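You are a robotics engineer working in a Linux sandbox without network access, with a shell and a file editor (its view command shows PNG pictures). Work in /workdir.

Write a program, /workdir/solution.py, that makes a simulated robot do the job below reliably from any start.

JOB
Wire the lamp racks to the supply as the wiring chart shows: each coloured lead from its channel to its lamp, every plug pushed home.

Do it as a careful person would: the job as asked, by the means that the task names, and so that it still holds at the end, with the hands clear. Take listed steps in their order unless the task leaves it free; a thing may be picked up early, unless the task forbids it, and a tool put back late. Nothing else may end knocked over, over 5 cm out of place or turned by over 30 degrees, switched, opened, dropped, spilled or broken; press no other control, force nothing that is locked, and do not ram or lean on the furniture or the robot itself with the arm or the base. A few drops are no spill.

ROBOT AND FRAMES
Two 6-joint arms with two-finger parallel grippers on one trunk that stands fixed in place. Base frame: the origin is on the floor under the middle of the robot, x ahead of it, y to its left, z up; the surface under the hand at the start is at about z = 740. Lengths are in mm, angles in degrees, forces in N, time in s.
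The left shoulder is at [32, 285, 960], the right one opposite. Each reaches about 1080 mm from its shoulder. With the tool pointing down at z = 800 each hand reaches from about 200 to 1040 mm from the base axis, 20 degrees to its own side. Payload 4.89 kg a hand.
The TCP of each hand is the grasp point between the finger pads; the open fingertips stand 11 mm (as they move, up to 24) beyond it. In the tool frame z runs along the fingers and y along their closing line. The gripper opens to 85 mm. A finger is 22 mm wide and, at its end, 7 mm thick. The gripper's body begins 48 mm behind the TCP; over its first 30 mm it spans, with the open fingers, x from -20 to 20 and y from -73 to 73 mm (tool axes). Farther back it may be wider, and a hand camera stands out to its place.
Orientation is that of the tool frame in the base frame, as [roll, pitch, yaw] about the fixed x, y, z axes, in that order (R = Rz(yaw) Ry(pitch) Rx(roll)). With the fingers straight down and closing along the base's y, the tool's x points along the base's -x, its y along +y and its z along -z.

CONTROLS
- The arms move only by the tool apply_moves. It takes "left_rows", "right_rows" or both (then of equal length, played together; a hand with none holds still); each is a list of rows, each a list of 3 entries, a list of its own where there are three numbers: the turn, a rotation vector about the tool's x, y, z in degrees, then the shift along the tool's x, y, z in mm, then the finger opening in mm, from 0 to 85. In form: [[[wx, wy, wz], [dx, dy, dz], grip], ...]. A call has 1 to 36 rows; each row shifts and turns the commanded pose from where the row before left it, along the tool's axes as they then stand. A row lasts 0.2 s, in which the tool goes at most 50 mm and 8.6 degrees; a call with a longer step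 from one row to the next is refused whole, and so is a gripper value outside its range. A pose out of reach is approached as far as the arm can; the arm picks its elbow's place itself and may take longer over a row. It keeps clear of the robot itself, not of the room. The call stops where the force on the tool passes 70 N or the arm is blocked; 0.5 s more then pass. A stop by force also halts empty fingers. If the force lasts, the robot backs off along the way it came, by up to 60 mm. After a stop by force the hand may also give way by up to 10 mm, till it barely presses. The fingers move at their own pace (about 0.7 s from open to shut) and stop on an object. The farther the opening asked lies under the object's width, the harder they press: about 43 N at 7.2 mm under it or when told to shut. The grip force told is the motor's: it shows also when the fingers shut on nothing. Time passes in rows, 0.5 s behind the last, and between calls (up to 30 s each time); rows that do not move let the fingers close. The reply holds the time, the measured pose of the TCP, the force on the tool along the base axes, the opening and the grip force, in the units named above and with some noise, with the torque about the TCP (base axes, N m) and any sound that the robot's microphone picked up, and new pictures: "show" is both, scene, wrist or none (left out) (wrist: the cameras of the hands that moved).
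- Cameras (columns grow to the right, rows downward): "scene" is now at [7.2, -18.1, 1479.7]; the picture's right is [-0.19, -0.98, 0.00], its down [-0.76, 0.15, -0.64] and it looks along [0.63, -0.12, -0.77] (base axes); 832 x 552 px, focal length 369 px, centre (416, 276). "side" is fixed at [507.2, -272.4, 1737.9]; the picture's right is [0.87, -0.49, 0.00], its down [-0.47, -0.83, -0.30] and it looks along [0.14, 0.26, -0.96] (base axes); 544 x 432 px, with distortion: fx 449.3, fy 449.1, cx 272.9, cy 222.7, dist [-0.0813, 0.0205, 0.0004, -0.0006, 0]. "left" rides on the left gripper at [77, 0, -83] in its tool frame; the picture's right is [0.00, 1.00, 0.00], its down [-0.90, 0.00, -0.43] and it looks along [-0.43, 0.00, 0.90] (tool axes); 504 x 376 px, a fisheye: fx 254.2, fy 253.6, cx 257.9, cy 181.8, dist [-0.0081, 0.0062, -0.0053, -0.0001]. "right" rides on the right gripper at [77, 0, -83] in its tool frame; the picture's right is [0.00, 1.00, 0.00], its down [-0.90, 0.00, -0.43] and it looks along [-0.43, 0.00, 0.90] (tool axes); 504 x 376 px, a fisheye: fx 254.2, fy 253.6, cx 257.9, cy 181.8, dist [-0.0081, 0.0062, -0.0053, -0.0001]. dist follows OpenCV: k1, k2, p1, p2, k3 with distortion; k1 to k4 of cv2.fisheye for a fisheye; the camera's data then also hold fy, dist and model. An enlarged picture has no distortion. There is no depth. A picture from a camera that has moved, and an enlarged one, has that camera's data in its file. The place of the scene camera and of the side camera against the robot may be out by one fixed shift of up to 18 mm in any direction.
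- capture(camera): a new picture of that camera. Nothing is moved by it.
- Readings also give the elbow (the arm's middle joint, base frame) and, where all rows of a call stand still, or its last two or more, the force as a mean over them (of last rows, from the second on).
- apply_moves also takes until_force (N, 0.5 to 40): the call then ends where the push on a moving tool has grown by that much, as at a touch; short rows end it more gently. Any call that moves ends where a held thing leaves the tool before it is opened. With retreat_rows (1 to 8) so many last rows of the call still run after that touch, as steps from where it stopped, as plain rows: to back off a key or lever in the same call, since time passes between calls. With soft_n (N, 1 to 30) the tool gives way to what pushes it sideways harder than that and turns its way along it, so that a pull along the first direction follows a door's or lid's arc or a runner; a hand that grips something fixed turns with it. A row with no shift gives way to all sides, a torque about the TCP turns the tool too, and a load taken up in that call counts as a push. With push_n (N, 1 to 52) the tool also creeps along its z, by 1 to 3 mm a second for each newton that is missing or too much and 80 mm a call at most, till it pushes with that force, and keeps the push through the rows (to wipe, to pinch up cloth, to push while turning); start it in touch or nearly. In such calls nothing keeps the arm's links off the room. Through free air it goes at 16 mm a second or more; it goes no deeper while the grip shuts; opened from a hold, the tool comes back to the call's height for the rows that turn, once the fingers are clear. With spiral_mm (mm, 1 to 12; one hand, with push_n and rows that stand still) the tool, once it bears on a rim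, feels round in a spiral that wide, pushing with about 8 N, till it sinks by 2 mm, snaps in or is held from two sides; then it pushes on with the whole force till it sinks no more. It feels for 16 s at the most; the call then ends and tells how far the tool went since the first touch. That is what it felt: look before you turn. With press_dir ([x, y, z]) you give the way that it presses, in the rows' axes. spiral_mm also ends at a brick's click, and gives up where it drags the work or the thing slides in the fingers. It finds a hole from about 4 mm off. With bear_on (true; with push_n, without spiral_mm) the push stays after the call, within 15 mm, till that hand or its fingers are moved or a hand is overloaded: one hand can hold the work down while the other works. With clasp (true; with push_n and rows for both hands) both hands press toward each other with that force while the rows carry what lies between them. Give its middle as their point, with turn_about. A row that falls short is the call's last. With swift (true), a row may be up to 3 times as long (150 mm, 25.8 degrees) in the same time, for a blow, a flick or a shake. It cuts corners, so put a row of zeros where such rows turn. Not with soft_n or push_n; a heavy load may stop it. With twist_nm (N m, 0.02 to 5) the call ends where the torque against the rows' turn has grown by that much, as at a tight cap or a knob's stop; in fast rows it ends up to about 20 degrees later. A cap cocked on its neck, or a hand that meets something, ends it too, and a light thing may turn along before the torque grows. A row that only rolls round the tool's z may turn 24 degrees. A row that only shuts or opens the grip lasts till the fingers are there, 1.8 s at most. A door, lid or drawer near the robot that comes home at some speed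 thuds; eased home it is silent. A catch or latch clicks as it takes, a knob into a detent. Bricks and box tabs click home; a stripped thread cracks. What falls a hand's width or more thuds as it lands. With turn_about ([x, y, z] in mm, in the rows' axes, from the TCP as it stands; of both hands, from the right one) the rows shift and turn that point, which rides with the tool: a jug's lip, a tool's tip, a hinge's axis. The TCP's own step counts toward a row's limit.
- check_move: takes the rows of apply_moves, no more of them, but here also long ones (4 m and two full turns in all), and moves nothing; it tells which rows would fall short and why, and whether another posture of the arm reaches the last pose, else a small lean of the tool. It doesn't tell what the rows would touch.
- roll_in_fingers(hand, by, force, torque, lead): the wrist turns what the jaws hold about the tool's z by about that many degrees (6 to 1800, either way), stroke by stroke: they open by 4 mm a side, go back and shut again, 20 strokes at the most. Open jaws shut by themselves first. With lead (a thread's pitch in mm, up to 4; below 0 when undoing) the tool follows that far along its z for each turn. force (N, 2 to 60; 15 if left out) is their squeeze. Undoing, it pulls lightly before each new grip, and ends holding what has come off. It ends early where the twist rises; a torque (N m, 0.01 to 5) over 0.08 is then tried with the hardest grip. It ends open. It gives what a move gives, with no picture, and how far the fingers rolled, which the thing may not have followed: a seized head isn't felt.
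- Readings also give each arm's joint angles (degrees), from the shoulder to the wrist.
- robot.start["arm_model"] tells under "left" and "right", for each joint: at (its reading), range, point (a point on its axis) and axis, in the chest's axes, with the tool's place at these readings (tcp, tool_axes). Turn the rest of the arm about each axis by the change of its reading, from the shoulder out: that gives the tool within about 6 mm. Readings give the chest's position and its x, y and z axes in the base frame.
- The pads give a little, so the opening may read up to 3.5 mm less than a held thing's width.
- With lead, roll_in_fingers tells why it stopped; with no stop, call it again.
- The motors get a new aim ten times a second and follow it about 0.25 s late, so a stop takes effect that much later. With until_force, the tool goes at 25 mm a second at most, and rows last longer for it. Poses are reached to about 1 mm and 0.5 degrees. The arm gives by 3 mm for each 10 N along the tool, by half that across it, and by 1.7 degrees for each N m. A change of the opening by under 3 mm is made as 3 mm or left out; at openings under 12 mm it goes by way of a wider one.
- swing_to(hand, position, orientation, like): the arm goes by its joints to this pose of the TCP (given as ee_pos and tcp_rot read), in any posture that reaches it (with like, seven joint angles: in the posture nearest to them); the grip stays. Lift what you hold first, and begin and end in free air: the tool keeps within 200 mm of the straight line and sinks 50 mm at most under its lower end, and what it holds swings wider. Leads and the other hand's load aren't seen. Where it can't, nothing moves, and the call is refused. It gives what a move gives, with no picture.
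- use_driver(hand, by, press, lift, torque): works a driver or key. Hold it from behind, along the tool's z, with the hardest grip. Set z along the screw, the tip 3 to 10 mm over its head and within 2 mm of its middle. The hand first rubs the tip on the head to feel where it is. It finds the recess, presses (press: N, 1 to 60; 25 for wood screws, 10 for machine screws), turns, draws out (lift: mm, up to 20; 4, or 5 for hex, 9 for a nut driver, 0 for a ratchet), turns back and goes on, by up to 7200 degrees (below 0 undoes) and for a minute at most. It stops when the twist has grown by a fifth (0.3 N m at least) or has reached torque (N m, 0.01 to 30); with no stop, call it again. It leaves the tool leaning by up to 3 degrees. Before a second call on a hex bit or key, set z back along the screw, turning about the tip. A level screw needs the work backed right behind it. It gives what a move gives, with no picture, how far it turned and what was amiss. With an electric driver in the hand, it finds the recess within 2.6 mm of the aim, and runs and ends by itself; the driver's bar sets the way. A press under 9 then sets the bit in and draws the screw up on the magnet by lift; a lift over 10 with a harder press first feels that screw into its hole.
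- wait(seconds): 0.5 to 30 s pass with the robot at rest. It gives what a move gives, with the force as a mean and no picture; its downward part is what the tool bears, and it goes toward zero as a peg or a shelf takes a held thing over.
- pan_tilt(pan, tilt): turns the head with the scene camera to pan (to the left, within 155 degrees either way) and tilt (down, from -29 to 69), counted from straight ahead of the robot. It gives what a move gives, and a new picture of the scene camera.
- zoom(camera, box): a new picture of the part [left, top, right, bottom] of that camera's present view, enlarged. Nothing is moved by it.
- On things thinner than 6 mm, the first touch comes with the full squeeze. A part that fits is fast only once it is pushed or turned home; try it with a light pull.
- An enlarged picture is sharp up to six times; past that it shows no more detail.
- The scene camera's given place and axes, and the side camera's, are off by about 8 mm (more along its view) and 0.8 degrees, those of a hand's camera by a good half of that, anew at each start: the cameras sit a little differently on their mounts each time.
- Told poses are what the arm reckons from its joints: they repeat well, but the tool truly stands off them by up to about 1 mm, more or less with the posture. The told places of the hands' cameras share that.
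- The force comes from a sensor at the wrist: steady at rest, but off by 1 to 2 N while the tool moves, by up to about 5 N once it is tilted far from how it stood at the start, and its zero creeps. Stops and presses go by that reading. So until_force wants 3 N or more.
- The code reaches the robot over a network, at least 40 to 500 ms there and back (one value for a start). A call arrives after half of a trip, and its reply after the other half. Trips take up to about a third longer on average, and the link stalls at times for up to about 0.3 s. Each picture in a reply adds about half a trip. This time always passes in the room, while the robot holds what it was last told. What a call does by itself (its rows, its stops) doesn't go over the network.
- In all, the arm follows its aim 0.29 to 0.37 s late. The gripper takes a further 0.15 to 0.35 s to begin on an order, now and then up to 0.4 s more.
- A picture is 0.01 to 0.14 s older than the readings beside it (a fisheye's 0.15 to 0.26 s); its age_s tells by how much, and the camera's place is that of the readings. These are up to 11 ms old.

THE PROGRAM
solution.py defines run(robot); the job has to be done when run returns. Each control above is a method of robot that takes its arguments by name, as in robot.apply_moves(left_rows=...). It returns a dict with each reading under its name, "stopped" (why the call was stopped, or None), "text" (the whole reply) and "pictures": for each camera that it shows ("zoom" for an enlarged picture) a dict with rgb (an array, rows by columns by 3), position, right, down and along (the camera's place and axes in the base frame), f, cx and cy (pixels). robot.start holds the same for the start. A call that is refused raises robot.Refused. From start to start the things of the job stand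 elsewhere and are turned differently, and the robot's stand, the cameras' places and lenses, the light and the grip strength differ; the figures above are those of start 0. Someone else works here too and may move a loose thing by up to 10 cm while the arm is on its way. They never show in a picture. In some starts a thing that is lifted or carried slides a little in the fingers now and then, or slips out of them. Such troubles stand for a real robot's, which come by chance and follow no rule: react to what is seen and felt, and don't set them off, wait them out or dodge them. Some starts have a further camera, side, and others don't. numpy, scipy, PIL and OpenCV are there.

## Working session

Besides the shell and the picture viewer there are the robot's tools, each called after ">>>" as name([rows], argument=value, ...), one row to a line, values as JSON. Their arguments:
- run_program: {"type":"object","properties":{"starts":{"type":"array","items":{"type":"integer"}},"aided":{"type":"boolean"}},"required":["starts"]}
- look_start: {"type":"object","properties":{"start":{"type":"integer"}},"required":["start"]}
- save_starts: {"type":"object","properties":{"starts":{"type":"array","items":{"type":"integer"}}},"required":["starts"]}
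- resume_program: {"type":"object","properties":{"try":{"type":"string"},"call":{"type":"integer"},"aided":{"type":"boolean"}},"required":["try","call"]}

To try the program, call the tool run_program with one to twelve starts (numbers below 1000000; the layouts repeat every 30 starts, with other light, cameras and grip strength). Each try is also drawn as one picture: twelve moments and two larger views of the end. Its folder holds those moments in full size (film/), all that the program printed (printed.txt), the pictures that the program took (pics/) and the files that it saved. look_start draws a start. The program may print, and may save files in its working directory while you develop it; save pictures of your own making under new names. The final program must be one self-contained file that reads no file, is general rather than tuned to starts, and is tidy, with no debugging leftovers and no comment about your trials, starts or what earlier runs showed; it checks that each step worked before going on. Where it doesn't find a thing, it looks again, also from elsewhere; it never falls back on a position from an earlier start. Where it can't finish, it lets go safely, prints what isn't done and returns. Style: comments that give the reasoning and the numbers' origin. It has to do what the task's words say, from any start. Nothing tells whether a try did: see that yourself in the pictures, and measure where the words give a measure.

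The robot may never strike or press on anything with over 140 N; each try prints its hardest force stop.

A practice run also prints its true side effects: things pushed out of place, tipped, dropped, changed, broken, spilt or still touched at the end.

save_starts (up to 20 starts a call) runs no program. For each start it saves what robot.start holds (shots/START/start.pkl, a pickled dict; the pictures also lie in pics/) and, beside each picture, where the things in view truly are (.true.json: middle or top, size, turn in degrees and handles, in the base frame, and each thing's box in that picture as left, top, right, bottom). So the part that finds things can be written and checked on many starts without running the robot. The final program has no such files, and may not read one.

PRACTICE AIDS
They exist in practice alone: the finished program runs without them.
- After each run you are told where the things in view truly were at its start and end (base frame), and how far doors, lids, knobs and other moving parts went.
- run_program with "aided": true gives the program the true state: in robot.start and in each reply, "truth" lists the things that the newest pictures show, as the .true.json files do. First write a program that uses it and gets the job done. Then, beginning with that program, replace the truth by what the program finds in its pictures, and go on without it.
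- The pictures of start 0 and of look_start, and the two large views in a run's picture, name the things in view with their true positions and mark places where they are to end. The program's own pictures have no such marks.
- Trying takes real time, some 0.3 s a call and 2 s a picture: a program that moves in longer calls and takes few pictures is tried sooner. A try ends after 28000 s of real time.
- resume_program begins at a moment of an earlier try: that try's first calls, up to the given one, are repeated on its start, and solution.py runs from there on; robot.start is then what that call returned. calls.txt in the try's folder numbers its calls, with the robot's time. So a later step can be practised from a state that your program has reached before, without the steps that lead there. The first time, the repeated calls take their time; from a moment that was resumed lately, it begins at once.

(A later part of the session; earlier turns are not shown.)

```bash
cd /workdir && cat src/a_head.py src/d_hand.py
```

```text
"""Wire the lamp racks to the supply as the wiring chart shows.

The head camera finds the row of sockets and reads the chart. Each hand then
calibrates its own camera on the sockets' rings. Plug after plug is picked off
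the table, measured in the fingers, lined up with its hole by sight and pushed
until it snaps home. A plug that lies hemmed in is first laid in a free place.

Lengths are in mm, angles in degrees, forces in N. The "bench frame" has its
origin on the table under the middle of the supply's front: x goes into the
front, y to the left along it, z up.
"""
import cv2
import numpy as np
from scipy.optimize import least_squares, linear_sum_assignment
from scipy.spatial.transform import Rotation

TABLE_Z = 740.0            # given with the job; every grasp feels for it anew

# The apparatus, measured in calibrated close-ups of the hand cameras.
SOCKET_Y = {"A": 305, "B": 250, "C": 195,
            "1": 110, "2": 66, "3": 22, "4": -22, "5": -66, "6": -110,
            "D": -195, "E": -250, "F": -305}
SOCKET_Z = 47.7
RING_R, HOLE_R = 9.0, 3.75
BOX_TOP = 105.0            # the supply is 92 high, the lamps reach a little higher
BOX_END = 345.0            # the racks' outer ends
TABLE_DEPTH = 330.0        # from the fronts to the table's near edge

# A plug along its axis, from the middle of its round body.
BODY_R, BODY_HALF = 6.5, 14.0
PIN_TIP = 24.0
BOOT_END, BOOT_R = -24.0, (4.15, 2.75)
COLOURS = ("red", "yellow", "blue", "green", "white", "black")

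# A finger; its tip stands this far beyond the TCP when the gripper is nearly shut.
FINGER_TIP, FINGER_HALF, FINGER_THICK = 23.5, 11.0, 7.5

UP = np.array([0.0, 0.0, 1.0])
AHEAD = np.array([1.0, 0.0, 0.0])


# ---------------------------------------------------------------- geometry

def turn_z(angle):
    return Rotation.from_euler("z", angle, degrees=True).as_matrix()


def heading(angle):
    return np.array([np.cos(np.radians(angle)), np.sin(np.radians(angle)), 0.0])


def wrap(angle):
    return (angle + 180.0) % 360.0 - 180.0


def unit(v):
    return v / np.linalg.norm(v, axis=-1, keepdims=True)


def tool_axes(yaw, lean):
    """Fingers down and leaning ahead by `lean`, the camera on the trailing side."""
    pitch = Rotation.from_euler("y", -lean, degrees=True).as_matrix()
    return turn_z(yaw) @ pitch @ np.diag([-1.0, 1.0, -1.0])


def tool_point(point, position, axes):
    return (np.asarray(point, float) - position) @ axes


class View:
    """A picture with its camera's place and axes (columns: right, down, along)."""

    def __init__(self, picture, position=None, axes=None):
        self.picture = picture
        self.rgb = np.ascontiguousarray(picture["rgb"])
        if position is None:
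            position = picture["position"]
            axes = np.array([picture["right"], picture["down"], picture["along"]]).T
        self.position, self.axes = np.asarray(position, float), np.asarray(axes, float)
        self.focal = np.array([picture["f"], picture.get("fy", picture["f"])], float)
        self.centre = np.array([picture["cx"], picture["cy"]], float)
        self.size = np.array(self.rgb.shape[1::-1], float)

    def seen_from(self, position, axes):
        """The same picture, described in the frame with this origin and these axes."""
        return View(self.picture, (self.position - position) @ axes, axes.T @ self.axes)

    def project(self, points):
        q = (np.asarray(points, float) - self.position) @ self.axes
        if self.picture.get("model") == "fisheye":
            # The lens' further terms move a point by under 2 px, and this
            # model only serves to choose what to enlarge.
            r = np.maximum(np.hypot(q[..., 0], q[..., 1]), 1e-9)
            scale = np.arctan2(r, q[..., 2]) / r
        else:
            scale = 1.0 / np.maximum(q[..., 2], 1e-6)
        return self.centre + self.focal * q[..., :2] * scale[..., None]

    def hit(self, pixels, axis, value):
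        """Where the rays through these pixels meet the plane point[axis] = value."""
        xy = (np.asarray(pixels, float) - self.centre) / self.focal
        rays = np.concatenate([xy, np.ones_like(xy[..., :1])], -1) @ self.axes.T
        reach = (value - self.position[axis]) / rays[..., axis]
        return self.position + rays * reach[..., None]

    def holds(self, pixels, margin=1):
        return np.all((pixels >= margin) & (pixels <= self.size - 1 - margin), axis=-1)

    def box(self, points):
        """The zoom box that takes in these points."""
        uv = self.project(points).reshape(-1, 2)
        low = np.clip(uv.min(0), 0, self.size - 40)
        high = np.clip(uv.max(0), low + 40, self.size)
        return [int(low[0]), int(low[1]), int(high[0]), int(high[1])]


def sample(image, pixels):
    """Bilinear look-up at an array of (column, row) pairs."""
    grid = np.asarray(pixels, np.float32)
    flat = grid.reshape(-1, 2)
    padded = np.zeros((-(-len(flat) // 1000) * 1000, 2), np.float32)
    padded[:len(flat)] = flat
    values = cv2.remap(image, padded.reshape(-1, 1000, 2), None, cv2.INTER_LINEAR,
                       borderMode=cv2.BORDER_REPLICATE)
    values = values.reshape((-1,) + image.shape[2:])[:len(flat)]
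    return values.reshape(grid.shape[:-1] + image.shape[2:])


def grid_of(*axes):
    return np.stack(np.meshgrid(*axes, indexing="ij"), -1).astype(float)


def corners(x, y, z):
    return grid_of(np.atleast_1d(x), np.atleast_1d(y), np.atleast_1d(z)).reshape(-1, 3)


def socket_point(name):
    return np.array([0.0, SOCKET_Y[name], SOCKET_Z])


# ------------------------------------------------------------------ the hands

CRUISE_Z = 140.0           # TCP height at which the fingertips clear the boxes
STILL = [[0.0, 0.0, 0.0], [0.0, 0.0, 0.0]]


def tip_drop(lean):
    """How far the fingertips' lowest corner lies under the TCP."""
    lean = np.radians(lean)
    return FINGER_TIP * np.cos(lean) + FINGER_HALF * abs(np.sin(lean))


def gripper_points(opening):
    """Points on the gripper's edges in the tool frame, from its pictures and data."""
    half = opening / 2
    levels = ((FINGER_TIP, 11, half + FINGER_THICK), (12, 11, half + 14), (0, 11, half + 14),
              (-12, 19.5, half + 15), (-22, 19.5, half + 32), (-35, 20, half + 44),
              (-48, 20, 73), (-65, 25, 73), (-80, 40, 73))
    return np.concatenate([corners([-x, 0, x], np.linspace(-y, y, 13), z) for z, x, y in levels])


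class Hand:
    """One arm with its camera. Poses are in the bench frame as this arm reckons it."""

    def __init__(self, robot, name):
        self.robot, self.name = robot, name
        self.side = 1 if name == "left" else -1
        self.origin, self.frame = np.zeros(3), np.eye(3)
        self.reply = robot.start
        self.aim = self.told()                 # the commanded pose, in the base frame
        self.heard_pop = False                 # a plug has come out of its socket
        self.order = 85.0                      # the commanded opening
        self.camera = View(robot.start["pictures"][name]).seen_from(*self.aim)

    def told(self):
        turn = Rotation.from_euler("xyz", self.reply[self.name + "_tcp_rot"], degrees=True)
        return np.array(self.reply[self.name + "_ee_pos"], float), turn.as_matrix()

    def in_bench(self, position, axes):
        return (position - self.origin) @ self.frame, self.frame.T @ axes

    def pose(self):
        return self.in_bench(*self.told())

    def force(self):
        return np.array(self.reply[self.name + "_force"]) @ self.frame

    def opening(self):
        return self.reply[self.name + "_opening"]

    def heard(self, sound):
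        return any("heard" in line and sound in line for line in self.reply["text"].splitlines())

    def rows_to(self, position, axes, step):
        """Even rows from the commanded pose to this one (base frame)."""
        start, start_axes = self.aim
        turn = Rotation.from_matrix(start_axes.T @ axes).as_rotvec(degrees=True)
        count = int(np.clip(np.ceil(np.linalg.norm(position - start) / step), 1, 33))
        count = max(count, int(np.ceil(np.linalg.norm(turn) / 8)))
        rows = []
        for i in range(count):
            now = start_axes @ Rotation.from_rotvec(turn * i / count, degrees=True).as_matrix()
            rows.append([(turn / count).tolist(), ((position - start) @ now / count).tolist(),
                         self.order])
        return rows

    def move(self, position=None, axes=None, opening=None, step=45.0, rest=0, **options):
        """Go straight to a pose and rest there for some rows; False if it was stopped."""
        aim = self.in_bench(*self.aim)
        position = self.origin + self.frame @ (aim[0] if position is None else position)
        axes = self.frame @ (aim[1] if axes is None else axes)
        if opening is not None:
            self.order = float(opening)
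        rows = self.rows_to(position, axes, step) + [STILL + [self.order]] * rest
        self.reply = self.robot.apply_moves(**{self.name + "_rows": rows}, **options)
        self.heard_pop |= self.heard("pop")
        # A stop, a yielding push or the end of the arm's reach leaves the aim where the tool is.
        told = self.told()
        astray = np.linalg.norm(told[0] - position) > (2 if rest else 10)
        self.aim = told if self.reply["stopped"] or astray or "push_n" in options else (position, axes)
        dev_move(self, position, astray, options)  # dev
        return not self.reply["stopped"]

    def shift(self, by, **options):
        return self.move(self.in_bench(*self.aim)[0] + by, **options)

    def set_opening(self, opening):
        self.move(opening=opening, rest=2)
        return self.opening()

    def rise(self):
        self.move(np.r_[self.pose()[0][:2], CRUISE_Z], step=30)

    def look_down(self, over, height, yaw, points):
        """Bring the camera over a point and look at these. So tilted, it sees past the fingers."""
        axes = tool_axes(yaw, -8)
        self.move(np.r_[(over - axes @ self.camera.position)[:2], height], axes, 85, rest=2)
        return self.look(points)

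    def park(self):
        """Out to the side, where it is clear of the other arm and of the head camera's view."""
        position, axes = self.in_bench(np.array([430.0, 520.0 * self.side, 1020.0]), tool_axes(0, 0))
        self.move(position, axes, step=50)

    def look(self, points):
        """An enlarged view of these points. The hand must have rested: pictures lag."""
        position, axes = self.pose()
        eye = position + axes @ self.camera.position, axes @ self.camera.axes
        box = View(self.camera.picture, *eye).box(points)
        view = View(self.robot.zoom(camera=self.name, box=box)["pictures"]["zoom"], *eye)
        dev_view(self, view)  # dev
        return view

    def calibrate(self):
        """Fit the bench frame and the camera's true mount to rings seen from several sides."""
        sightings = []
        # Tilts and turns part the mount's error from the bench's. The later poses
        # are only used if the first four did not show enough.
        poses = [(-70, 150, 140, 0, 20), (-70, 190, 125, -35, 15), (-70, 70, 125, 35, 15),
                 (-110, 170, 260, 0, -10), (-90, 60, 170, 0, 10), (-90, 240, 170, 0, 10)]
        for number, (x, y, z, yaw, lean) in enumerate(poses, 1):
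            self.move([x, y * self.side, z], tool_axes(yaw * self.side, lean), 85, rest=2)
            view = self.look(corners([-25, 25], (y + np.array([-1, 1]) * 0.8 * z) * self.side,
                                     SOCKET_Z))
            rings = name_rings(view, 28 if not sightings else 12)
            if len(rings) >= 2:
                sightings.append((self.told(), view, rings))
                miss = self.adjust(sightings)
                if number >= 4 and len(sightings) >= 3 and miss < 0.5:
                    return True
        return False

    def adjust(self, sightings):
        """Bundle adjustment; returns the rings' typical miss in mm."""
        mount = View(self.robot.start["pictures"][self.name]).seen_from(
            *Hand(self.robot, self.name).aim)
        yaw = np.degrees(np.arctan2(self.frame[1, 0], self.frame[0, 0]))

        def camera(p):
            return View(mount.picture, mount.position + p[:3],
                        Rotation.from_rotvec(p[3:6], degrees=True).as_matrix() @ mount.axes)

        def misses(p):
            eye, all_misses = camera(p), []
            for (position, axes), view, rings in sightings:
                seen = View(view.picture, position + axes @ eye.position, axes @ eye.axes)
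                points = p[6:9] + np.array([socket_point(n) for n in rings]) @ turn_z(p[9]).T
                scale = ((points - seen.position) @ seen.axes[:, 2]) / seen.focal[0]
                all_misses.append((seen.project(points) - list(rings.values())) * scale[:, None])
            return np.concatenate(all_misses).ravel()

        def weighted(p):
            # Rings are good to 0.3 mm; the mount's doubts are those given with the robot.
            return np.r_[misses(p) / 0.3, p[:3] / [3, 3, 5], p[3:6] / 0.5, (p[8] - TABLE_Z) / 0.5]

        p = least_squares(weighted, np.r_[np.zeros(6), self.origin, yaw], loss="soft_l1").x
        self.camera, self.origin, self.frame = camera(p), p[6:9], turn_z(p[9])
        dev("adjust", self.name, [len(s[2]) for s in sightings], p, np.sqrt(np.mean(misses(p) ** 2)))  # dev
        return float(np.median(np.abs(misses(p))))
```

```bash
cd /workdir && cat src/e_job.py
```

```text
# -------------------------------------------------------------------- the job

GRIP_BEHIND = 4.0          # the pads' middle behind the body's middle
PLUG_OPENING, CORD_OPENING = 20.0, 15.0
TOW_FORCE = 7.0            # a free lead pulls with under 2 N; a plug comes out at over 10


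class Grip:
    """A way to take hold: the fingers come down `run_in` ahead of `point`, then slide to it."""

    def __init__(self, point, yaw, lean, opening, run_in=0.0):
        self.point, self.yaw, self.lean = point, yaw, lean
        self.opening, self.run_in = opening, run_in
        self.axes = tool_axes(yaw, lean)
        depth = (tip_drop(lean) - point[2]) / np.cos(np.radians(lean))
        self.position = point - depth * self.axes[:, 2]      # the fingertips touch the table
        self.slide = run_in * heading(yaw)
        self.cost = 0.0

    def is_clear(self, plugged):
        """Whether the gripper keeps off the boxes and off the plugs in their sockets."""
        body = self.position + gripper_points(self.opening) @ self.axes.T
        for points, lowest in ((body + self.slide, 0), (body, SOCKET_Z - BODY_R - 2)):
            x, y, z = points.T
            if np.any((x > -3) & (np.abs(y) < BOX_END + 3) & (z < BOX_TOP)):
                return False
            level = (x > BOOT_END - BODY_HALF - 4) & (z > lowest) & (z < SOCKET_Z + BODY_R + 2)
            if any(np.any(level & (np.abs(y - SOCKET_Y[s]) < BODY_R + 3)) for s in plugged):
                return False
        return True


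class Job:
    def __init__(self, robot):
        self.robot = robot
        self.hands = [Hand(robot, "left"), Hand(robot, "right")]
        self.chart = {}
        self.plugged = {}                      # socket: colour
        self.setbacks = []                     # (colour, place) of tries that came to nothing

    # ---- finding the bench

    def enlarge(self, scene, points):
        return View(self.robot.zoom(camera="scene", box=scene.box(points))["pictures"]["zoom"])

    def find_bench(self):
        """Find the row of sockets with the head camera and read the chart over it."""
        for hand in self.hands:
            hand.park()
        for pan, tilt, spread in ((0, 44, 0), (0, 38, 120), (-15, 44, 60), (15, 44, 60)):
            scene = View(self.robot.pan_tilt(pan=pan, tilt=tilt)["pictures"]["scene"])
            level = TABLE_Z + SOCKET_Z
            points = np.zeros((0, 3))
            for half in ((-480 - spread, 60), (-60, 480 + spread)):
                area = corners([600 - spread, 980 + spread], half, level) @ turn_z(pan).T
                view = self.enlarge(scene, area)
                points = np.vstack([points, view.hit(find_rings(view), 2, level)])
            row = fit_socket_row(points)
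            if row is None:
                continue
            middle, yaw, scale = row
            seen_at = np.r_[middle, TABLE_Z], turn_z(yaw)
            area = chart_plane(*np.meshgrid([-230.0, 230.0], [40.0, 400.0]))
            view = self.enlarge(scene, seen_at[0] + area.reshape(-1, 3) @ seen_at[1].T)
            self.chart = read_chart(view.seen_from(*seen_at))
            if self.chart:
                # The row's known length corrects the camera's error in height.
                eye = scene.position[:2]
                for hand in self.hands:
                    hand.origin = np.r_[eye + (middle - eye) / scale, TABLE_Z]
                    hand.frame = turn_z(yaw)
                return True
        return False

    # ---- choosing a plug

    def open_sockets(self, colour):
        """This lead's sockets that are still empty, from left to right."""
        return sorted((s for s in self.chart[colour] if s not in self.plugged),
                      key=lambda s: -SOCKET_Y[s])

    def colours_of(self, hand):
        return [c for c, (_, lamp) in self.chart.items()
                if SOCKET_Y[lamp] * hand.side > 0 and self.open_sockets(c)]

    def survey(self, hand):
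        middle = 170.0 * hand.side
        view = hand.look_down([-168, middle, 0], 260, 0,
                              corners([-310, 10], [middle - 260, middle + 260], 0))
        dev_tag("over")  # dev
        return TableMap(view, (25 - TABLE_DEPTH, 0), (middle - 300, middle + 300), 1.0, self.plugged)

    def tries_at(self, plug):
        return sum(colour == plug.colour and np.linalg.norm(place - plug.point) < 20
                   for colour, place in self.setbacks)

    def plug_grips(self, table, plug):
        """The ways to take a plug by its body, the best first."""
        grips = []
        point = plug.along(-GRIP_BEHIND)
        crowding = table.in_the_way(plug, point, plug.yaw, PLUG_OPENING)
        # 12 degrees of lean keep the knuckles off the front when the plug is home;
        # 22 get them behind the plugs in the sockets, at the price of a shorter hold.
        for lean in (12, 22):
            for run_in in (0, -15, -25, -35, -45, 15, 25, 35):
                grip = Grip(point, plug.yaw, lean, PLUG_OPENING, run_in)
                if grip.is_clear(self.plugged):
                    landing = table.in_the_way(plug, point + grip.slide, plug.yaw, PLUG_OPENING)
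                    grip.cost = landing + 0.1 * crowding + 0.4 * abs(run_in) + (lean - 12)
                    grips.append(grip)
        return sorted(grips, key=lambda grip: grip.cost)

    def cord_grips(self, table, plug):
        """The ways to take a lead by its cord, near the plug, the best first."""
        grips = []
        for number, (point, yaw) in enumerate(table.trace_cord(plug, 100)[2:]):
            grip = Grip(point, yaw, 0, CORD_OPENING)
            if grip.is_clear(self.plugged) and point[0] > 30 - TABLE_DEPTH:
                grip.cost = table.in_the_way(plug, point, yaw, CORD_OPENING) + 2 * number
                grips.append(grip)
        return sorted(grips, key=lambda grip: grip.cost)

    def options(self, hand, table):
        """(cost, hand, table, plug, socket) for each loose plug of this hand's leads."""
        for colour in self.colours_of(hand):
            sockets = self.open_sockets(colour)
            begun = len(sockets) == 1
            plugs = [p for p in table.find_plugs(colour) if p.score > 0.75][:len(sockets)]
            plugs.sort(key=lambda p: -p.point[1])
            for plug, socket in zip(plugs, sockets):
                grips = self.plug_grips(table, plug)
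                cost = 4 * min(grips[0].cost if grips else np.inf, 100) + 150 * self.tries_at(plug)
                # Plugs near the fronts go first, before others are plugged in over them.
                cost -= max(p.point[0] for p in plugs)
                if begun:
                    cost -= 300
                else:
                    # A lead is a springy U, and its other plug trails behind. Drawn away
                    # from that plug, the U opens and leaves it lying within reach.
                    outward = (SOCKET_Y[socket] - plug.point[1]) * (1 if socket == sockets[0] else -1)
                    cost += 2 * np.clip(70 - outward, 0, 100)
                dev("  option", colour, socket, plug.point[:2], round(plug.yaw), plug.score, (round(grips[0].cost), grips[0].lean, grips[0].run_in) if grips else None, round(cost))  # dev
                yield cost, hand, table, plug, socket

    # ---- taking hold

    def examine(self, hand, plug):
        """Look straight down on a plug and its cord from near by."""
        area = plug.point + corners([-125, 50], [-65, 65], 0) @ turn_z(plug.yaw).T
        view = hand.look_down(plug.along(-35), CRUISE_Z, plug.yaw, area)
        low, high = area.min(0), area.max(0)
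        table = TableMap(view, (low[0], high[0]), (low[1], high[1]), 0.5, self.plugged)
        fits = [fit_plug([view], Plug(p.colour, p.point, p.yaw + turn), (2, 2, 0.3, 4, 0.5), (1.5, 0.8))
                for p in table.find_plugs(plug.colour) for turn in (0, 180)
                if p.score > 0.7 and np.linalg.norm(p.point - plug.point) < 20]
        plug = max(fits, key=lambda p: p.score, default=None)
        dev_tag("close", plug=plug)  # dev
        dev("close", *((plug.point, plug.yaw, [round(p.score, 2) for p in fits]) if plug else ()))  # dev
        return table, plug if plug and plug.score > 0.5 else None

    def touch_table(self, hand, position, axes):
        """Go down till the fingers touch; returns how far over `position` that was."""
        if hand.move(position + 7 * UP, axes, step=5, until_force=5):
            hand.move(position - 4 * UP, axes, step=0.8, until_force=3)
        return hand.pose()[0][2] - position[2]

    def reach(self, hand, grip):
        """Bring the open fingers down to a grip; False if they met something on the way."""
        landing = grip.position + grip.slide
        hand.move(np.r_[landing[:2], CRUISE_Z], grip.axes, grip.opening)
        hand.move(landing + 62 * UP, step=30)
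        high = self.touch_table(hand, landing, grip.axes)
        dev("touch", high, "lean", grip.lean, "run_in", grip.run_in, "cost", grip.cost)  # dev
        if high > 2.5:
            return False
        hand.move(landing + (high + 0.5) * UP, grip.axes, rest=0 if grip.run_in else 2)
        return not grip.run_in or hand.shift(-grip.slide, step=4, rest=2, until_force=6)

    def withdraw(self, hand, grip):
        """Open and leave the way the fingers came."""
        hand.set_opening(grip.opening + 2)
        if grip.run_in < 0 and hand.pose()[0][2] < grip.position[2] + 5:
            hand.shift(grip.slide + UP, step=5, until_force=6)
        hand.rise()

    def pick(self, hand, table, plug, grip):
        """Take a plug by its body; returns it as it sits in the tool frame, or None."""
        if not self.reach(hand, grip):
            return None
        view = hand.look(plug.point + corners([-35, 35], [-22, 22], 0) @ turn_z(plug.yaw).T)
        seen = fit_plug([table.view, view], plug, (2, 2, 2, 3, 5), (2.0, 1.2, 0.7))
        dev_tag("down", plug=seen)  # dev
        dev("down", seen.point, seen.yaw, seen.pitch, seen.score)  # dev
        if seen.score < 0.75:
            # The fingers may have shoved the plug, and then only the new view counts.
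            seen = find_plug(view, plug, (3, 3, 0.5, 8, 1))
            dev_tag("down", plug=seen)  # dev
            dev("down again", seen.point, seen.yaw, seen.pitch, seen.score)  # dev
            if seen.score < 0.5:
                return None
            hand.shift(((seen.point - plug.point) @ heading(grip.yaw)) * heading(grip.yaw),
                       step=3, until_force=6)
        opening = hand.set_opening(0)
        dev("grip", opening, hand.force())  # dev
        # A cord caught beside the plug shows in the opening.
        if abs(opening - 2 * BODY_R) > 0.8:
            return None
        position, axes = hand.pose()
        return Held(plug.colour, tool_point(seen.point, position, axes) * [1, 0, 1], grip.lean - seen.pitch)

    def free_place(self, table, plug, socket):
        """A bare spot for a plug that can't be taken where it lies."""
        crowd = cv2.blur(table.taken - table.shares[plug.colour] + 0.3 * ~table.seen, (56, 70))
        x, y = table.points[..., 0], table.points[..., 1]
        mates = [s for s in self.chart[plug.colour] if s in self.plugged]
        wanted = plug.point[:2]
        if mates:
            # The cord draws the plug back to within about 100 mm of its mate anyway.
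            wanted = [-100, SOCKET_Y[mates[0]] + 120 * np.sign(SOCKET_Y[socket] - SOCKET_Y[mates[0]])]
        cost = 1500 * crowd + np.hypot(x - wanted[0], y - wanted[1])
        cost[(x > -85) | (x < -220) | (np.abs(y) > BOX_END)] = np.inf
        cost[np.hypot(x - plug.point[0], y - plug.point[1]) < 30] = np.inf
        return table.points[np.unravel_index(np.argmin(cost), cost.shape)]

    def tow(self, hand, plug, grip, place):
        """Move a plug to `place` by its cord."""
        dev("tow", grip.point, grip.yaw, "to", place)  # dev
        if self.reach(hand, grip) and 2 < hand.set_opening(0) < 5.5:
            position, axes = hand.pose()
            lever = (plug.point - position) * [1, 1, 0]
            turn = turn_z(-plug.yaw)
            goal = np.r_[(place - turn @ lever)[:2], position[2] + 3]
            # Out backward first, from under whatever lies over the plug.
            if hand.shift(3 * UP - 25 * heading(grip.yaw), step=5, until_force=TOW_FORCE):
                hand.move(goal, turn @ axes, step=5, until_force=TOW_FORCE)
        dev("towed", hand.opening())  # dev
        self.withdraw(hand, grip)

    # ---- plugging in

    def carry(self, hand, held, grip, socket):
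        """Bring the pin 10 mm before its hole, over the plugs that are in already."""
        axes = tool_axes(0, held.lean)
        before = socket_point(socket) - (PIN_TIP + 10) * AHEAD - axes @ held.point
        start = hand.pose()[0]
        out = start + 2 * UP + (grip.slide if grip.run_in < 0 else 0)
        high = before[2] + 28
        path = [(out, grip.axes), (np.r_[min(out[0], -65), out[1], high], grip.axes),
                (np.r_[-70, before[1], high], axes), (before, axes)]
        for number, pose in enumerate(path):
            if number == 0 and grip.run_in >= 0:
                continue
            if not hand.move(*pose, step=5, rest=2 * (pose is path[-1]), until_force=TOW_FORCE):
                return False
        return self.holds_plug(hand)

    def holds_plug(self, hand):
        return abs(hand.opening() - 2 * BODY_R) < 1.5

    def put_down(self, hand, grip):
        """Lay a held plug on the table, away from the fronts, and let go."""
        if self.holds_plug(hand):
            position, axes = hand.pose()
            spot = np.r_[min(position[0], -100), position[1], grip.position[2]]
            hand.move(np.r_[spot[:2], position[2]], step=5, until_force=TOW_FORCE)
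            self.touch_table(hand, np.r_[hand.pose()[0][:2], spot[2] + 5], axes)
        hand.set_opening(PLUG_OPENING + 2)
        hand.rise()

    def see_held(self, hand, held, socket):
        """The held plug and its hole, as the hand's camera sees them now."""
        position, axes = hand.pose()
        guess = held.seen_at(position, axes)
        view = hand.look(np.vstack([guess.point + corners([-35, 35], [-20, 20], 0),
                                    socket_point(socket) + 10 * UP]))
        plug = find_plug(view, guess, (2, 1, 1, 1, 3))
        hole, match = find_hole(view, socket_point(socket))
        dev_tag("before", plug=plug, guess=guess)  # dev
        dev("before", held.point, "moved", plug.point - guess.point, plug.yaw, plug.pitch, plug.score, "hole", hole - socket_point(socket), match)  # dev
        return plug if plug.score > 0.4 else guess, hole if match > 0.6 else socket_point(socket)

    def insert(self, hand, held, socket):
        plug, hole = self.see_held(hand, held, socket)
        tip = plug.along(PIN_TIP)
        hand.move(hand.pose()[0] + [-3 - tip[0], hole[1] - tip[1], SOCKET_Z - tip[2]], step=3)
        start, axes = hand.pose()[0], hand.in_bench(*hand.aim)[1]
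        goal = hand.in_bench(*hand.aim)[0] + 25 * AHEAD
        for force in ((10, 14, 18, 22, 26, 30, 34) if len(self.plugged) in (0, 5) else (28, 36)):
            hand.move(goal, axes, step=1.0, until_force=force)
            dev("pushed", force, hand.pose()[0] - start, hand.heard("snap"))  # dev
            if hand.heard("snap"):
                return True
        return False

    def leave_socket(self, hand):
        hand.set_opening(PLUG_OPENING)
        hand.shift([-6, 0, 30], step=10)
        hand.rise()

    def attempt(self, hand, overview, plug, socket):
        """One try at one plug: into its socket if it can be gripped, else to a better place."""
        tries = self.tries_at(plug)
        self.setbacks.append((plug.colour, plug.point))
        table, plug = self.examine(hand, plug)
        if plug is None:
            return
        grips, tows = self.plug_grips(table, plug), self.cord_grips(table, plug)
        dev("grips", [(round(g.cost), g.lean, g.run_in) for g in grips[:4]], "tows", [round(g.cost) for g in tows[:3]], "tries", tries)  # dev
        if tows and (not grips or tries % 2 or grips[0].cost > max(70, tows[0].cost)):
            self.tow(hand, plug, tows[0], self.free_place(overview, plug, socket))
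        elif grips:
            grip = grips[min(tries // 2, len(grips) - 1)]
            held = self.pick(hand, table, plug, grip)
            if held is None:
                self.withdraw(hand, grip)
            elif self.carry(hand, held, grip, socket) and self.insert(hand, held, socket):
                self.plugged[socket] = plug.colour
                self.leave_socket(hand)
            else:
                self.put_down(hand, grip)

    def work(self):
        if not self.find_bench():
            return
        for hand in self.hands:
            hand.calibrate()
            hand.park()
        for _ in range(22):
            options = [option for hand in self.hands if self.colours_of(hand)
                       for option in self.options(hand, self.survey(hand))]
            if not options:
                break
            _, hand, overview, plug, socket = min(options, key=lambda option: option[0])
            dev("=====", plug.colour, socket)  # dev
            for other in self.hands:
                if other is not hand:
                    other.park()
            self.attempt(hand, overview, plug, socket)
            hand.move([-110, 170.0 * hand.side, 260], tool_axes(0, -8), 85)
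        for hand in self.hands:
            self.survey(hand)  # dev
            hand.park()
        print("plugged", len(self.plugged))


def run(robot):
    Job(robot).work()
```

```bash
cd /workdir && cat src/b_station.py src/c_leads.py
```

```text
# ------------------------------------------------------- sockets and chart

def find_rings(view):
    """Middles of the light rings that have a dark hole in their centre."""
    grey = cv2.GaussianBlur(cv2.cvtColor(view.rgb, cv2.COLOR_RGB2GRAY), (0, 0), 0.7)
    found = []
    for level in range(40, 240, 10):
        contours, tree = cv2.findContours((grey > level).astype(np.uint8),
                                          cv2.RETR_CCOMP, cv2.CHAIN_APPROX_NONE)
        for hole, links in zip(contours, [] if tree is None else tree[0]):
            if links[3] < 0 or len(hole) < 8 or not 22 < len(contours[links[3]]) < 600:
                continue
            rim = contours[links[3]]
            middle, (a, b), angle = cv2.fitEllipse(rim)
            hole_middle, (hole_a, hole_b), _ = cv2.fitEllipse(hole)
            # The hole is 0.42 of the ring across; letters fail this or are not round.
            if (not min(a, b) > 0.3 * max(a, b) or not 0.09 < hole_a * hole_b / (a * b) < 0.34
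                    or np.hypot(*np.subtract(middle, hole_middle)) > 0.08 * max(a, b)):
                continue
            along = (rim[:, 0] - middle) @ turn_z(angle)[:2, :2] / [a / 2, b / 2]
            if np.abs(np.hypot(*along.T) - 1).max() * min(a, b) / 2 < 1.0:
                found.append(middle)
    # A true ring shows at several grey levels.
    found, rings = np.reshape(found, (-1, 2)), []
    while len(found):
        same = np.hypot(*(found - found[0]).T) < 4
        if same.sum() >= 2:
            rings.append(np.median(found[same], 0))
        found = found[~same]
    return np.reshape(rings, (-1, 2))


def fit_socket_row(points):
    """Origin and yaw of the row of sockets among ring positions, or None."""
    pattern = np.array(list(SOCKET_Y.values()), float)
    best = (0, None)
    for first in points:
        for second in points:
            span = first[:2] - second[:2]
            length = np.hypot(*span)
            if span[1] < 0.7 * length or length < 200:
                continue
            # The head camera's height error scales the row by up to 5 %.
            scales = length / (pattern[:, None] - pattern + 1e-9)
            for i, j in zip(*np.nonzero(np.abs(scales - 1) < 0.06)):
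                step = span / (pattern[i] - pattern[j])
                row = first[:2] + (pattern - pattern[i])[:, None] * step
                count = (np.linalg.norm(row[:, None] - points[:, :2], axis=2).min(1) < 5).sum()
                if count > best[0]:
                    best = (count, (row.mean(0), step))
    # No shifted copy of the pattern matches more than 7 of its 12 sockets.
    if best[0] < 8:
        return None
    middle, step = best[1]
    return middle, np.degrees(np.arctan2(-step[0], step[1])), np.hypot(*step)


def name_rings(view, reach):
    """Pair the rings in a bench-frame view with sockets, the row being within `reach`."""
    pixels = find_rings(view)
    points = view.hit(pixels, 2, SOCKET_Z)
    names = list(SOCKET_Y)
    sockets = np.array([socket_point(name) for name in names])
    best, best_score = {}, 0
    for shift in (points[:, None] - sockets).reshape(-1, 3):
        if np.linalg.norm(shift) < reach:
            apart = np.linalg.norm(points[:, None] - shift - sockets, axis=2)
            pairs = {names[j]: pixels[i] for i, j in zip(*np.nonzero(apart < 6))}
            score = len(pairs) - np.linalg.norm(shift) / (2 * reach)
            if score > best_score:
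                best, best_score = pairs, score
    return best


def find_hole(view, guess, reach=5.0):
    """The hole near `guess` on the front's plane, and how well it matches (0 to 1).

    Only the inner part of the ring is matched: the fingers hide the rest.
    """
    step, radius = 0.15, 5.8
    n, m = int((reach + radius) / step), int(radius / step)
    offsets = grid_of(np.arange(-n, n + 1), np.arange(-n, n + 1)) * step
    plane = guess + np.concatenate([np.zeros_like(offsets[..., :1]), offsets], -1)
    grey = cv2.cvtColor(view.rgb, cv2.COLOR_RGB2GRAY).astype(np.float32)
    patch = sample(grey, view.project(plane))
    r = np.linalg.norm(offsets[n - m:n + m + 1, n - m:n + m + 1], axis=-1)
    ring = np.clip((r - HOLE_R) / 0.6 + 0.5, 0, 1).astype(np.float32)
    match = cv2.matchTemplate(patch, ring, cv2.TM_CCOEFF_NORMED,
                              mask=(r < radius).astype(np.float32))
    match = np.nan_to_num(match, nan=0.0, posinf=0.0, neginf=0.0)
    i, j = np.unravel_index(np.argmax(match), match.shape)
    return plane[i + m, j + m], float(match[i, j])


# The shapes of the chart's bold, narrow type, each scaled to fill 7 x 11 cells.
TYPE_SHEET = """
...#### .#####. .#####. ..####. ####### .#####. .#####. ######. .#####. ######. ####### #######
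####### ####### ####### ..####. ####### ####### .#####. ####### ####### ####### ####### #######
####### ###.### ###.### ..####. ###.... ###.### .#####. ###.### ###.### ###.### ###.... ####...
..##### ###.### ....### .#####. ######. ###.... .#####. ###.### ###.### ###.### ###.... ####...
..##### ....### ...###. .##.##. ####### ######. .##.##. ######. ###.... ###.### ######. #######
..##### ...###. ...###. .##.##. .##.### ####### .##.##. ######. ###.... ###.### ######. #######
..##### ..###.. ....### ###.##. ....### ###.### ###.### ###.### ###.### ###.### ###.... ####...
..##### .###... ###.### ####### ###.### ###.### ####### ###.### ###.### ###.### ###.... ####...
..##### .###... ###.### ####### ###.### ###.### ####### ###.### ###.### ###.### ###.... ####...
..##### ####### ######. ....##. ####### ####### ###.### ####### ####### ####### ####### ####...
..##### ####### .#####. ....##. .#####. .#####. ###.### ######. .#####. ######. ####### ####...
"""
GLYPHS = {name: TYPE_SHEET.split()[i::12] for i, name in enumerate("123456ABCDEF")}


def read_glyphs(cuts, names):
    """Name six cut-out glyphs, each name once; None if one fits badly."""
    def vector(cells):
        cells = cv2.GaussianBlur(np.float32(cells), (0, 0), 0.5).ravel()
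        return unit(cells - cells.mean())

    shapes = [vector([[c == "#" for c in row] for row in GLYPHS[name]]) for name in names]
    seen = [vector(cv2.resize(np.float32(cut), (7, 11), interpolation=cv2.INTER_AREA))
            for cut in cuts]
    likeness = np.array(seen) @ np.array(shapes).T
    rows, columns = linear_sum_assignment(-likeness)
    return [names[c] for c in columns] if likeness[rows, columns].min() > 0.6 else None


def chart_plane(y, z):
    """The chart leans back behind the supply; this is near enough to square it up."""
    return np.stack([150.0 + 0.3 * z, y, z], -1)


def chart_rows(view):
    """Cut the chart into rows of (icon's colour against the paper, digit, letter)."""
    z, y = np.meshgrid(np.arange(430, 20, -0.5), np.arange(280, -280, -0.5), indexing="ij")
    flat = sample(view.rgb, view.project(chart_plane(y, z))).astype(np.float32)
    paper = cv2.morphologyEx(cv2.blur(flat, (5, 5)), cv2.MORPH_CLOSE, np.ones((71, 71)))
    tint = flat / np.maximum(paper, 1)
    _, labels, stats, middles = cv2.connectedComponentsWithStats(np.uint8(tint.min(2) < 0.66))
    left, top, width, height, area = stats.T
    # An icon is a dumbbell nine times as long as high that fills half its box.
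    icons = ((width > 200) & (width > 6 * height) & (width < 13 * height)
             & (area > 0.4 * width * height) & (area < 0.75 * width * height))
    if icons.sum() < 3:
        return []
    start, length, thick = (np.median(a[icons]) for a in (left, width, height))
    # Digits and letters stand next to the icons and are 1.5 times as high.
    tall = (height > 1.15 * thick) & (height < 1.9 * thick) & (width < height)
    across = (middles[:, 0] - start) / length
    digits = np.nonzero(tall & (across > -0.27) & (across < -0.05))[0]
    letters = np.nonzero(tall & (across > 1.05) & (across < 1.3))[0]

    def cut(i):
        return labels[top[i]:top[i] + height[i], left[i]:left[i] + width[i]] == i

    rows = []
    for digit in digits:
        level = top[digit] + height[digit] / 2
        for letter in letters:
            other = top[letter] + height[letter] / 2
            if abs(other - level) < 0.7 * thick:
                blocks = [[start + 0.08 * length, 0.83 * level + 0.17 * other],
                          [start + 0.92 * length, 0.17 * level + 0.83 * other]]
                colour = sample(cv2.blur(tint, (7, 7)), blocks).mean(0)
                rows.append((colour, cut(digit), cut(letter)))
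    return rows


# The icons' inks against the paper, in the order of COLOURS.
INKS = np.array([[0.9, 0.27, 0.25], [1.0, 0.92, 0.25], [0.27, 0.47, 0.9],
                 [0.32, 0.72, 0.4], [1.0, 1.0, 1.0], [0.22, 0.22, 0.24]])


def read_chart(view):
    """{colour: (channel, lamp)} from a bench-frame view of the chart, or None."""
    rows = chart_rows(view)
    if len(rows) != len(COLOURS):
        return None
    tints, digits, letters = zip(*rows)
    apart = np.linalg.norm(np.array(tints)[:, None] - INKS, axis=2)
    order, colours = linear_sum_assignment(apart)
    channels, lamps = read_glyphs(digits, "123456"), read_glyphs(letters, "ABCDEF")
    if channels is None or lamps is None or apart[order, colours].max() > 0.45:
        return None
    return {COLOURS[c]: pair for c, pair in zip(colours, zip(channels, lamps))}


# ------------------------------------------------------------ leads and plugs

def lead_shares(tint, step):
    """How much of each pixel is each lead (0 to 1), from its colour against the table's.

    Against the table, red is about (1.4, 0.4, 0.4), yellow (1.6, 1.3, 0.4), blue
    (0.4, 0.7, 1.4), green (0.4, 0.95, 0.5), white 1.45 and black 0.4 all through.
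    The hue, which a shadow leaves alone, tells the first four apart.
    """
    r, g, b = np.moveaxis(tint, -1, 0)
    u, v = r - (g + b) / 2, (g - b) * 0.866
    hue = np.degrees(np.arctan2(v, u))
    chroma = np.hypot(u, v) / (np.maximum(np.maximum(r, g), b) + 0.15)
    shares = {}
    for colour, middle, half, full in (("red", 0, 27, 0.5), ("yellow", 50, 25, 0.5),
                                       ("blue", -140, 40, 0.42), ("green", 130, 40, 0.32)):
        shares[colour] = (np.clip((chroma - 0.1) / (full - 0.1), 0, 1)
                          * (np.abs(wrap(hue - middle)) < half))
    grey = np.clip((0.22 - chroma) / 0.1, 0, 1)
    light = (r + g + b) / 3
    shares["white"] = np.clip((light - 1.08) / 0.2, 0, 1) * grey
    # A black plug's sheen reaches 0.7 and is as light as a shadow beside a plug;
    # only the sheen has dark on both sides.
    dark = np.float32(np.clip((0.63 - light) / 0.12, 0, 1) * grey)
    disc = cv2.getStructuringElement(cv2.MORPH_ELLIPSE, (int(10 / step) | 1,) * 2)
    shares["black"] = (cv2.morphologyEx(dark, cv2.MORPH_CLOSE, disc)
                       * np.clip((0.82 - light) / 0.1, 0, 1) * grey)
    return {colour: np.float32(share) for colour, share in shares.items()}


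class TableMap:
    """A bench-frame view laid out on the level of a lying plug's axis."""

    def __init__(self, view, x_range, y_range, step, plugged):
        self.view, self.step = view, step
        self.origin = np.array([x_range[0], y_range[0]], float)
        self.points = grid_of(np.arange(*x_range, step), np.arange(*y_range, step),
                              [BODY_R])[:, :, 0]
        pixels = view.project(self.points)
        x, y = self.points[..., 0], self.points[..., 1]
        self.seen = view.holds(pixels) & ((x < -3) | (np.abs(y) > BOX_END + 40))
        # A plug in its socket hides the table behind it and is no lying plug.
        x, y, _ = np.moveaxis(view.hit(pixels, 2, SOCKET_Z), -1, 0)
        hidden = np.zeros_like(self.seen)
        for socket in plugged:
            hidden |= (x > BOOT_END - BODY_HALF) & (np.abs(y - SOCKET_Y[socket]) < BODY_R + 2)
        hidden &= self.seen
        self.seen &= ~hidden
        self.rgb = sample(view.rgb, pixels).astype(np.float32)
        self.shares = lead_shares(self.rgb / self.table_colour(), step)
        for share in self.shares.values():
            share *= self.seen
        self.taken = np.clip(sum(self.shares.values()) + hidden, 0, 1)

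    def table_colour(self):
        """The bare table's colour at each cell: a median over 60 mm, which leads don't fill."""
        on_table = self.seen & (self.points[..., 0] > 30 - TABLE_DEPTH)
        usual = np.median(self.rgb[on_table if on_table.any() else slice(None)].reshape(-1, 3), 0)
        light = (self.rgb / np.maximum(usual, 1)).mean(2)
        light[~self.seen] = 1.0
        shape = light.shape[::-1]
        coarse = cv2.resize(light, None, fx=self.step / 3, fy=self.step / 3,
                            interpolation=cv2.INTER_AREA)
        coarse = cv2.medianBlur(np.uint8(np.clip(coarse * 128, 80, 160)), 21)
        return np.maximum(usual, 1) * cv2.resize(np.float32(coarse), shape)[..., None] / 128

    def at(self, layer, points):
        cells = (np.asarray(points)[..., :2] - self.origin) / self.step
        return sample(np.asarray(layer, np.float32), cells[..., ::-1])

    def in_the_way(self, plug, point, yaw, opening):
        """The area (square mm) of other things under or between fingers that come down here."""
        half = opening / 2
        local = corners(np.arange(-FINGER_HALF - 1, FINGER_HALF + 1.1),
                        np.arange(-half - FINGER_THICK - 1, half + FINGER_THICK + 1.1), 0)
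        points = point + local @ turn_z(yaw).T
        other = sum(self.at(self.shares[colour], points)
                    # A plug's pin and sheen pass for white, its shade for black.
                    * (~plug.covers(points) if colour in ("white", "black") else 1)
                    for colour in COLOURS if colour != plug.colour)
        own = self.at(self.shares[plug.colour], points) * (np.abs(local[:, 1]) > half - 1)
        return float(np.sum(other + own > 0.6))

    def find_plugs(self, colour):
        """The lying plugs of this colour, the best match first."""
        own = self.shares[colour]
        covered = own + 0.6 * np.clip(self.taken - own, 0, 1)
        size = int(9 / self.step) | 1
        solid = cv2.blur(own, (size, size))
        plugs = []
        for _ in range(12):
            cell = np.unravel_index(np.argmax(solid), solid.shape)
            if solid[cell] < 0.55:
                break
            point = self.points[cell]
            solid[np.linalg.norm(self.points - point, axis=-1) < 10] = 0
            plug = self.match_plug(colour, own, covered, point, 0.0, (9, 3.0), (180, 12))
            plug = self.match_plug(colour, own, covered, plug.point, plug.yaw, (3, 0.75), (10, 2))
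            if plug.score > 0.6:
                plugs.append(plug)
        distinct = []
        for plug in sorted(plugs, key=lambda p: -p.score):
            if all(np.linalg.norm(plug.point - other.point) > 12.5
                   and not other.covers(plug.point) for other in distinct):
                distinct.append(plug)
        return distinct

    def match_plug(self, colour, own, covered, point, yaw, shifts, turns):
        """Search around a guess for the outline: body and tail filled, bare round about."""
        spread = np.arange(-shifts[0], shifts[0] + 0.01, shifts[1])
        places = point + corners(spread, spread, 0)
        yaws = yaw + np.arange(-turns[0], turns[0] + 0.01, turns[1])

        def mean_of(layer, x, y):
            outline = np.array([corners(x, y, 0) @ turn_z(a).T for a in yaws])
            return self.at(layer, places[:, None, None] + outline).mean(-1)

        score = (0.3 * mean_of(own, np.linspace(-12, 12, 7), [-5, 0, 5])
                 + 0.45 * mean_of(covered, np.linspace(-12.5, 12.5, 7), [-5.2, 5.2])
                 + 0.25 * mean_of(covered, [-17, -20, -23, -27, -31, -35], 0)
                 - 0.5 * mean_of(own, np.linspace(-12, 12, 5), [-9, 9])
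                 - 0.2 * mean_of(own, [18, 21, 28], [-4.5, 0, 4.5])
                 - 0.2 * mean_of(own, [-18, -22], [-6, 6]))
        i, j = np.unravel_index(np.argmax(score), score.shape)
        return Plug(colour, places[i], wrap(yaws[j]), 0.0, float(score[i, j]))

    def trace_cord(self, plug, length):
        """Points 5 mm apart along the plug's cord, each with its heading toward the plug."""
        own = self.shares[plug.colour]
        covered = own + 0.4 * np.clip(self.taken - own, 0, 1)
        point, yaw, path = plug.along(BOOT_END), plug.yaw, []
        bends = np.arange(-16, 17, 2.0)
        while 5 * len(path) < length:
            ways = np.array([heading(yaw + bend) for bend in bends])
            probes = point - np.array([4, 8, 12, 16])[:, None, None] * ways
            fit = self.at(covered, probes).mean(0) - 0.004 * np.abs(bends)
            if fit.max() < 0.35:
                break
            yaw += bends[np.argmax(fit)]
            point = point - 5 * heading(yaw)
            path.append((point, yaw))
        return path


class Plug:
    """A plug's pose: its body's middle, its heading and how far its pin points up."""

    def __init__(self, colour, point, yaw, pitch=0.0, score=0.0):
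        self.colour, self.point = colour, np.array(point, float)
        self.yaw, self.pitch, self.score = float(yaw), float(pitch), score

    @property
    def axis(self):
        pitch = np.radians(self.pitch)
        return heading(self.yaw) * np.cos(pitch) + UP * np.sin(pitch)

    def along(self, distance):
        return self.point + np.multiply.outer(distance, self.axis)

    def covers(self, points):
        local = np.abs((points - self.point) @ turn_z(self.yaw))
        return (local[..., 0] < PIN_TIP + 2) & (local[..., 1] < BODY_R + 1.5)

    def outline(self, eye):
        """Points on the edge of body and boot as seen from `eye`, and the ways outward."""
        axis, sight = self.axis, eye - self.point
        side = unit(np.cross(axis, sight))
        near = np.cross(side, axis)
        points, outward = [], []
        for sign in (-1, 1):
            for s in np.linspace(-12, 12, 9):
                points.append(self.along(s) + sign * BODY_R * side + 0.4 * near)
            for share in np.linspace(0.45, 0.9, 4):
                s = -BODY_HALF + share * (BOOT_END + BODY_HALF)
                points.append(self.along(s) + sign * np.interp(share, (0, 1), BOOT_R) * side)
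            outward += [sign * side] * 13
        # Of each end's rim, one half stands against the background. The rims
        # are rounded by about half a millimetre.
        for end, angles in ((1, (-55, -40, -25, -10, 10, 25, 40, 55)), (-1, (-68, -58, 58, 68))):
            half = near if end * ((eye - self.along(end * BODY_HALF)) @ axis) < 0 else -near
            for angle in np.radians(angles):
                spoke = np.cos(angle) * half + np.sin(angle) * side
                points.append(self.along(end * (BODY_HALF - 0.2)) + (BODY_R - 0.2) * spoke)
                outward.append(end * axis + np.sin(angle) * side * 0.5)
        return np.array(points), np.array(outward)


# The mix of red, green and blue that is high on each lead and low on whatever
# is grey behind it. It is linear, so that a blurred edge stays in its place.
CONTRAST = {"red": (1, -0.5, -0.5), "yellow": (0.5, 0.5, -1), "blue": (-1, 0, 1),
            "green": (-0.7, 1.2, -0.5), "white": (0.3, 0.3, 0.3), "black": (-0.6, -0.6, -0.6)}


def fit_plug(views, guess, doubt, reaches=(4.0, 2.5, 1.2, 0.7)):
    """Fit a plug's outline to the edges in these views.

    `doubt` is how far x, y, z, yaw and pitch may be off the guess. The result's
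    score is the share of the outline that met an edge.
    """
    layers = [cv2.GaussianBlur(view.rgb.astype(np.float32) @ np.float32(CONTRAST[guess.colour]),
                               (0, 0), 1.0) for view in views]
    start = np.r_[guess.point, guess.yaw, guess.pitch]
    pose = start

    def plug_at(p):
        return Plug(guess.colour, p[:3], p[3], p[4])

    for reach in reaches:
        edges = []
        for view, layer in zip(views, layers):
            points, outward = plug_at(pose).outline(view.position)
            pixels = view.project(points)
            normals = unit(view.project(points + 0.1 * outward) - pixels)
            scale = view.focal[0] / ((pose[:3] - view.position) @ view.axes[:, 2])
            offsets = np.arange(-reach, reach + 0.01, 0.05)
            lines = pixels[:, None] + normals[:, None] * offsets[:, None] * scale
            half = normals[:, None] * max(1.2, 0.15 * scale)
            drop = sample(layer, lines - half) - sample(layer, lines + half)
            best = np.argmax(drop * (1 - 0.5 * (offsets / reach) ** 2), axis=1)
            strength = drop[np.arange(len(best)), best]
            # Under 4 grey levels a step is only the camera's grain.
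            weight = np.clip((strength - 4) / 8, 0, 1) * view.holds(pixels, 3)
            edges.append((view, lines[np.arange(len(best)), best], normals / scale, weight))

        def misses(p):
            return [((view.project(plug_at(p).outline(view.position)[0]) - found) * normals).sum(1)
                    for view, found, normals, _ in edges]

        weights = np.concatenate([edge[3] for edge in edges])
        trust = weights
        for _ in range(4):
            miss = np.concatenate(misses(pose))
            slopes = np.array([np.concatenate(misses(pose + 0.05 * e)) - miss
                               for e in np.eye(5)]).T / 0.05
            # An edge counts as good to 0.3 mm; those far off the rest belong to other things.
            system = np.vstack([slopes * trust[:, None] / 0.3, np.diag(1 / np.array(doubt))])
            wanted = np.r_[-miss * trust / 0.3, (start - pose) / doubt]
            change = np.linalg.lstsq(system, wanted, rcond=None)[0]
            pose, miss = pose + change, miss + slopes @ change
            trust = weights / np.sqrt(1 + (miss / (0.2 * reach)) ** 4)
    plug = plug_at(pose)
    plug.score = float(np.mean((np.abs(miss) < 0.4) & (weights > 0.3)))
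    return plug


def find_plug(view, guess, doubt):
    """Fit a plug that may have slid by up to 12 mm along its axis."""
    best = None
    for slid in (0, -4, 4, -8, 8, -12, 12):
        plug = fit_plug([view], Plug(guess.colour, guess.along(slid), guess.yaw, guess.pitch),
                        doubt, (2.5, 1.2, 0.7))
        if best is None or plug.score > best.score + 0.08:
            best = plug
    return best


class Held:
    """A plug between the fingers: its middle in the tool frame, and the lean that levels it."""

    def __init__(self, colour, point, lean):
        self.colour, self.point, self.lean = colour, point, lean

    def seen_at(self, position, axes):
        yaw = np.degrees(np.arctan2(-axes[0, 1], axes[1, 1]))
        lean = np.degrees(np.arctan2(axes[:, 2] @ heading(yaw), -axes[2, 2]))
        return Plug(self.colour, position + axes @ self.point, yaw, lean - self.lean)
```

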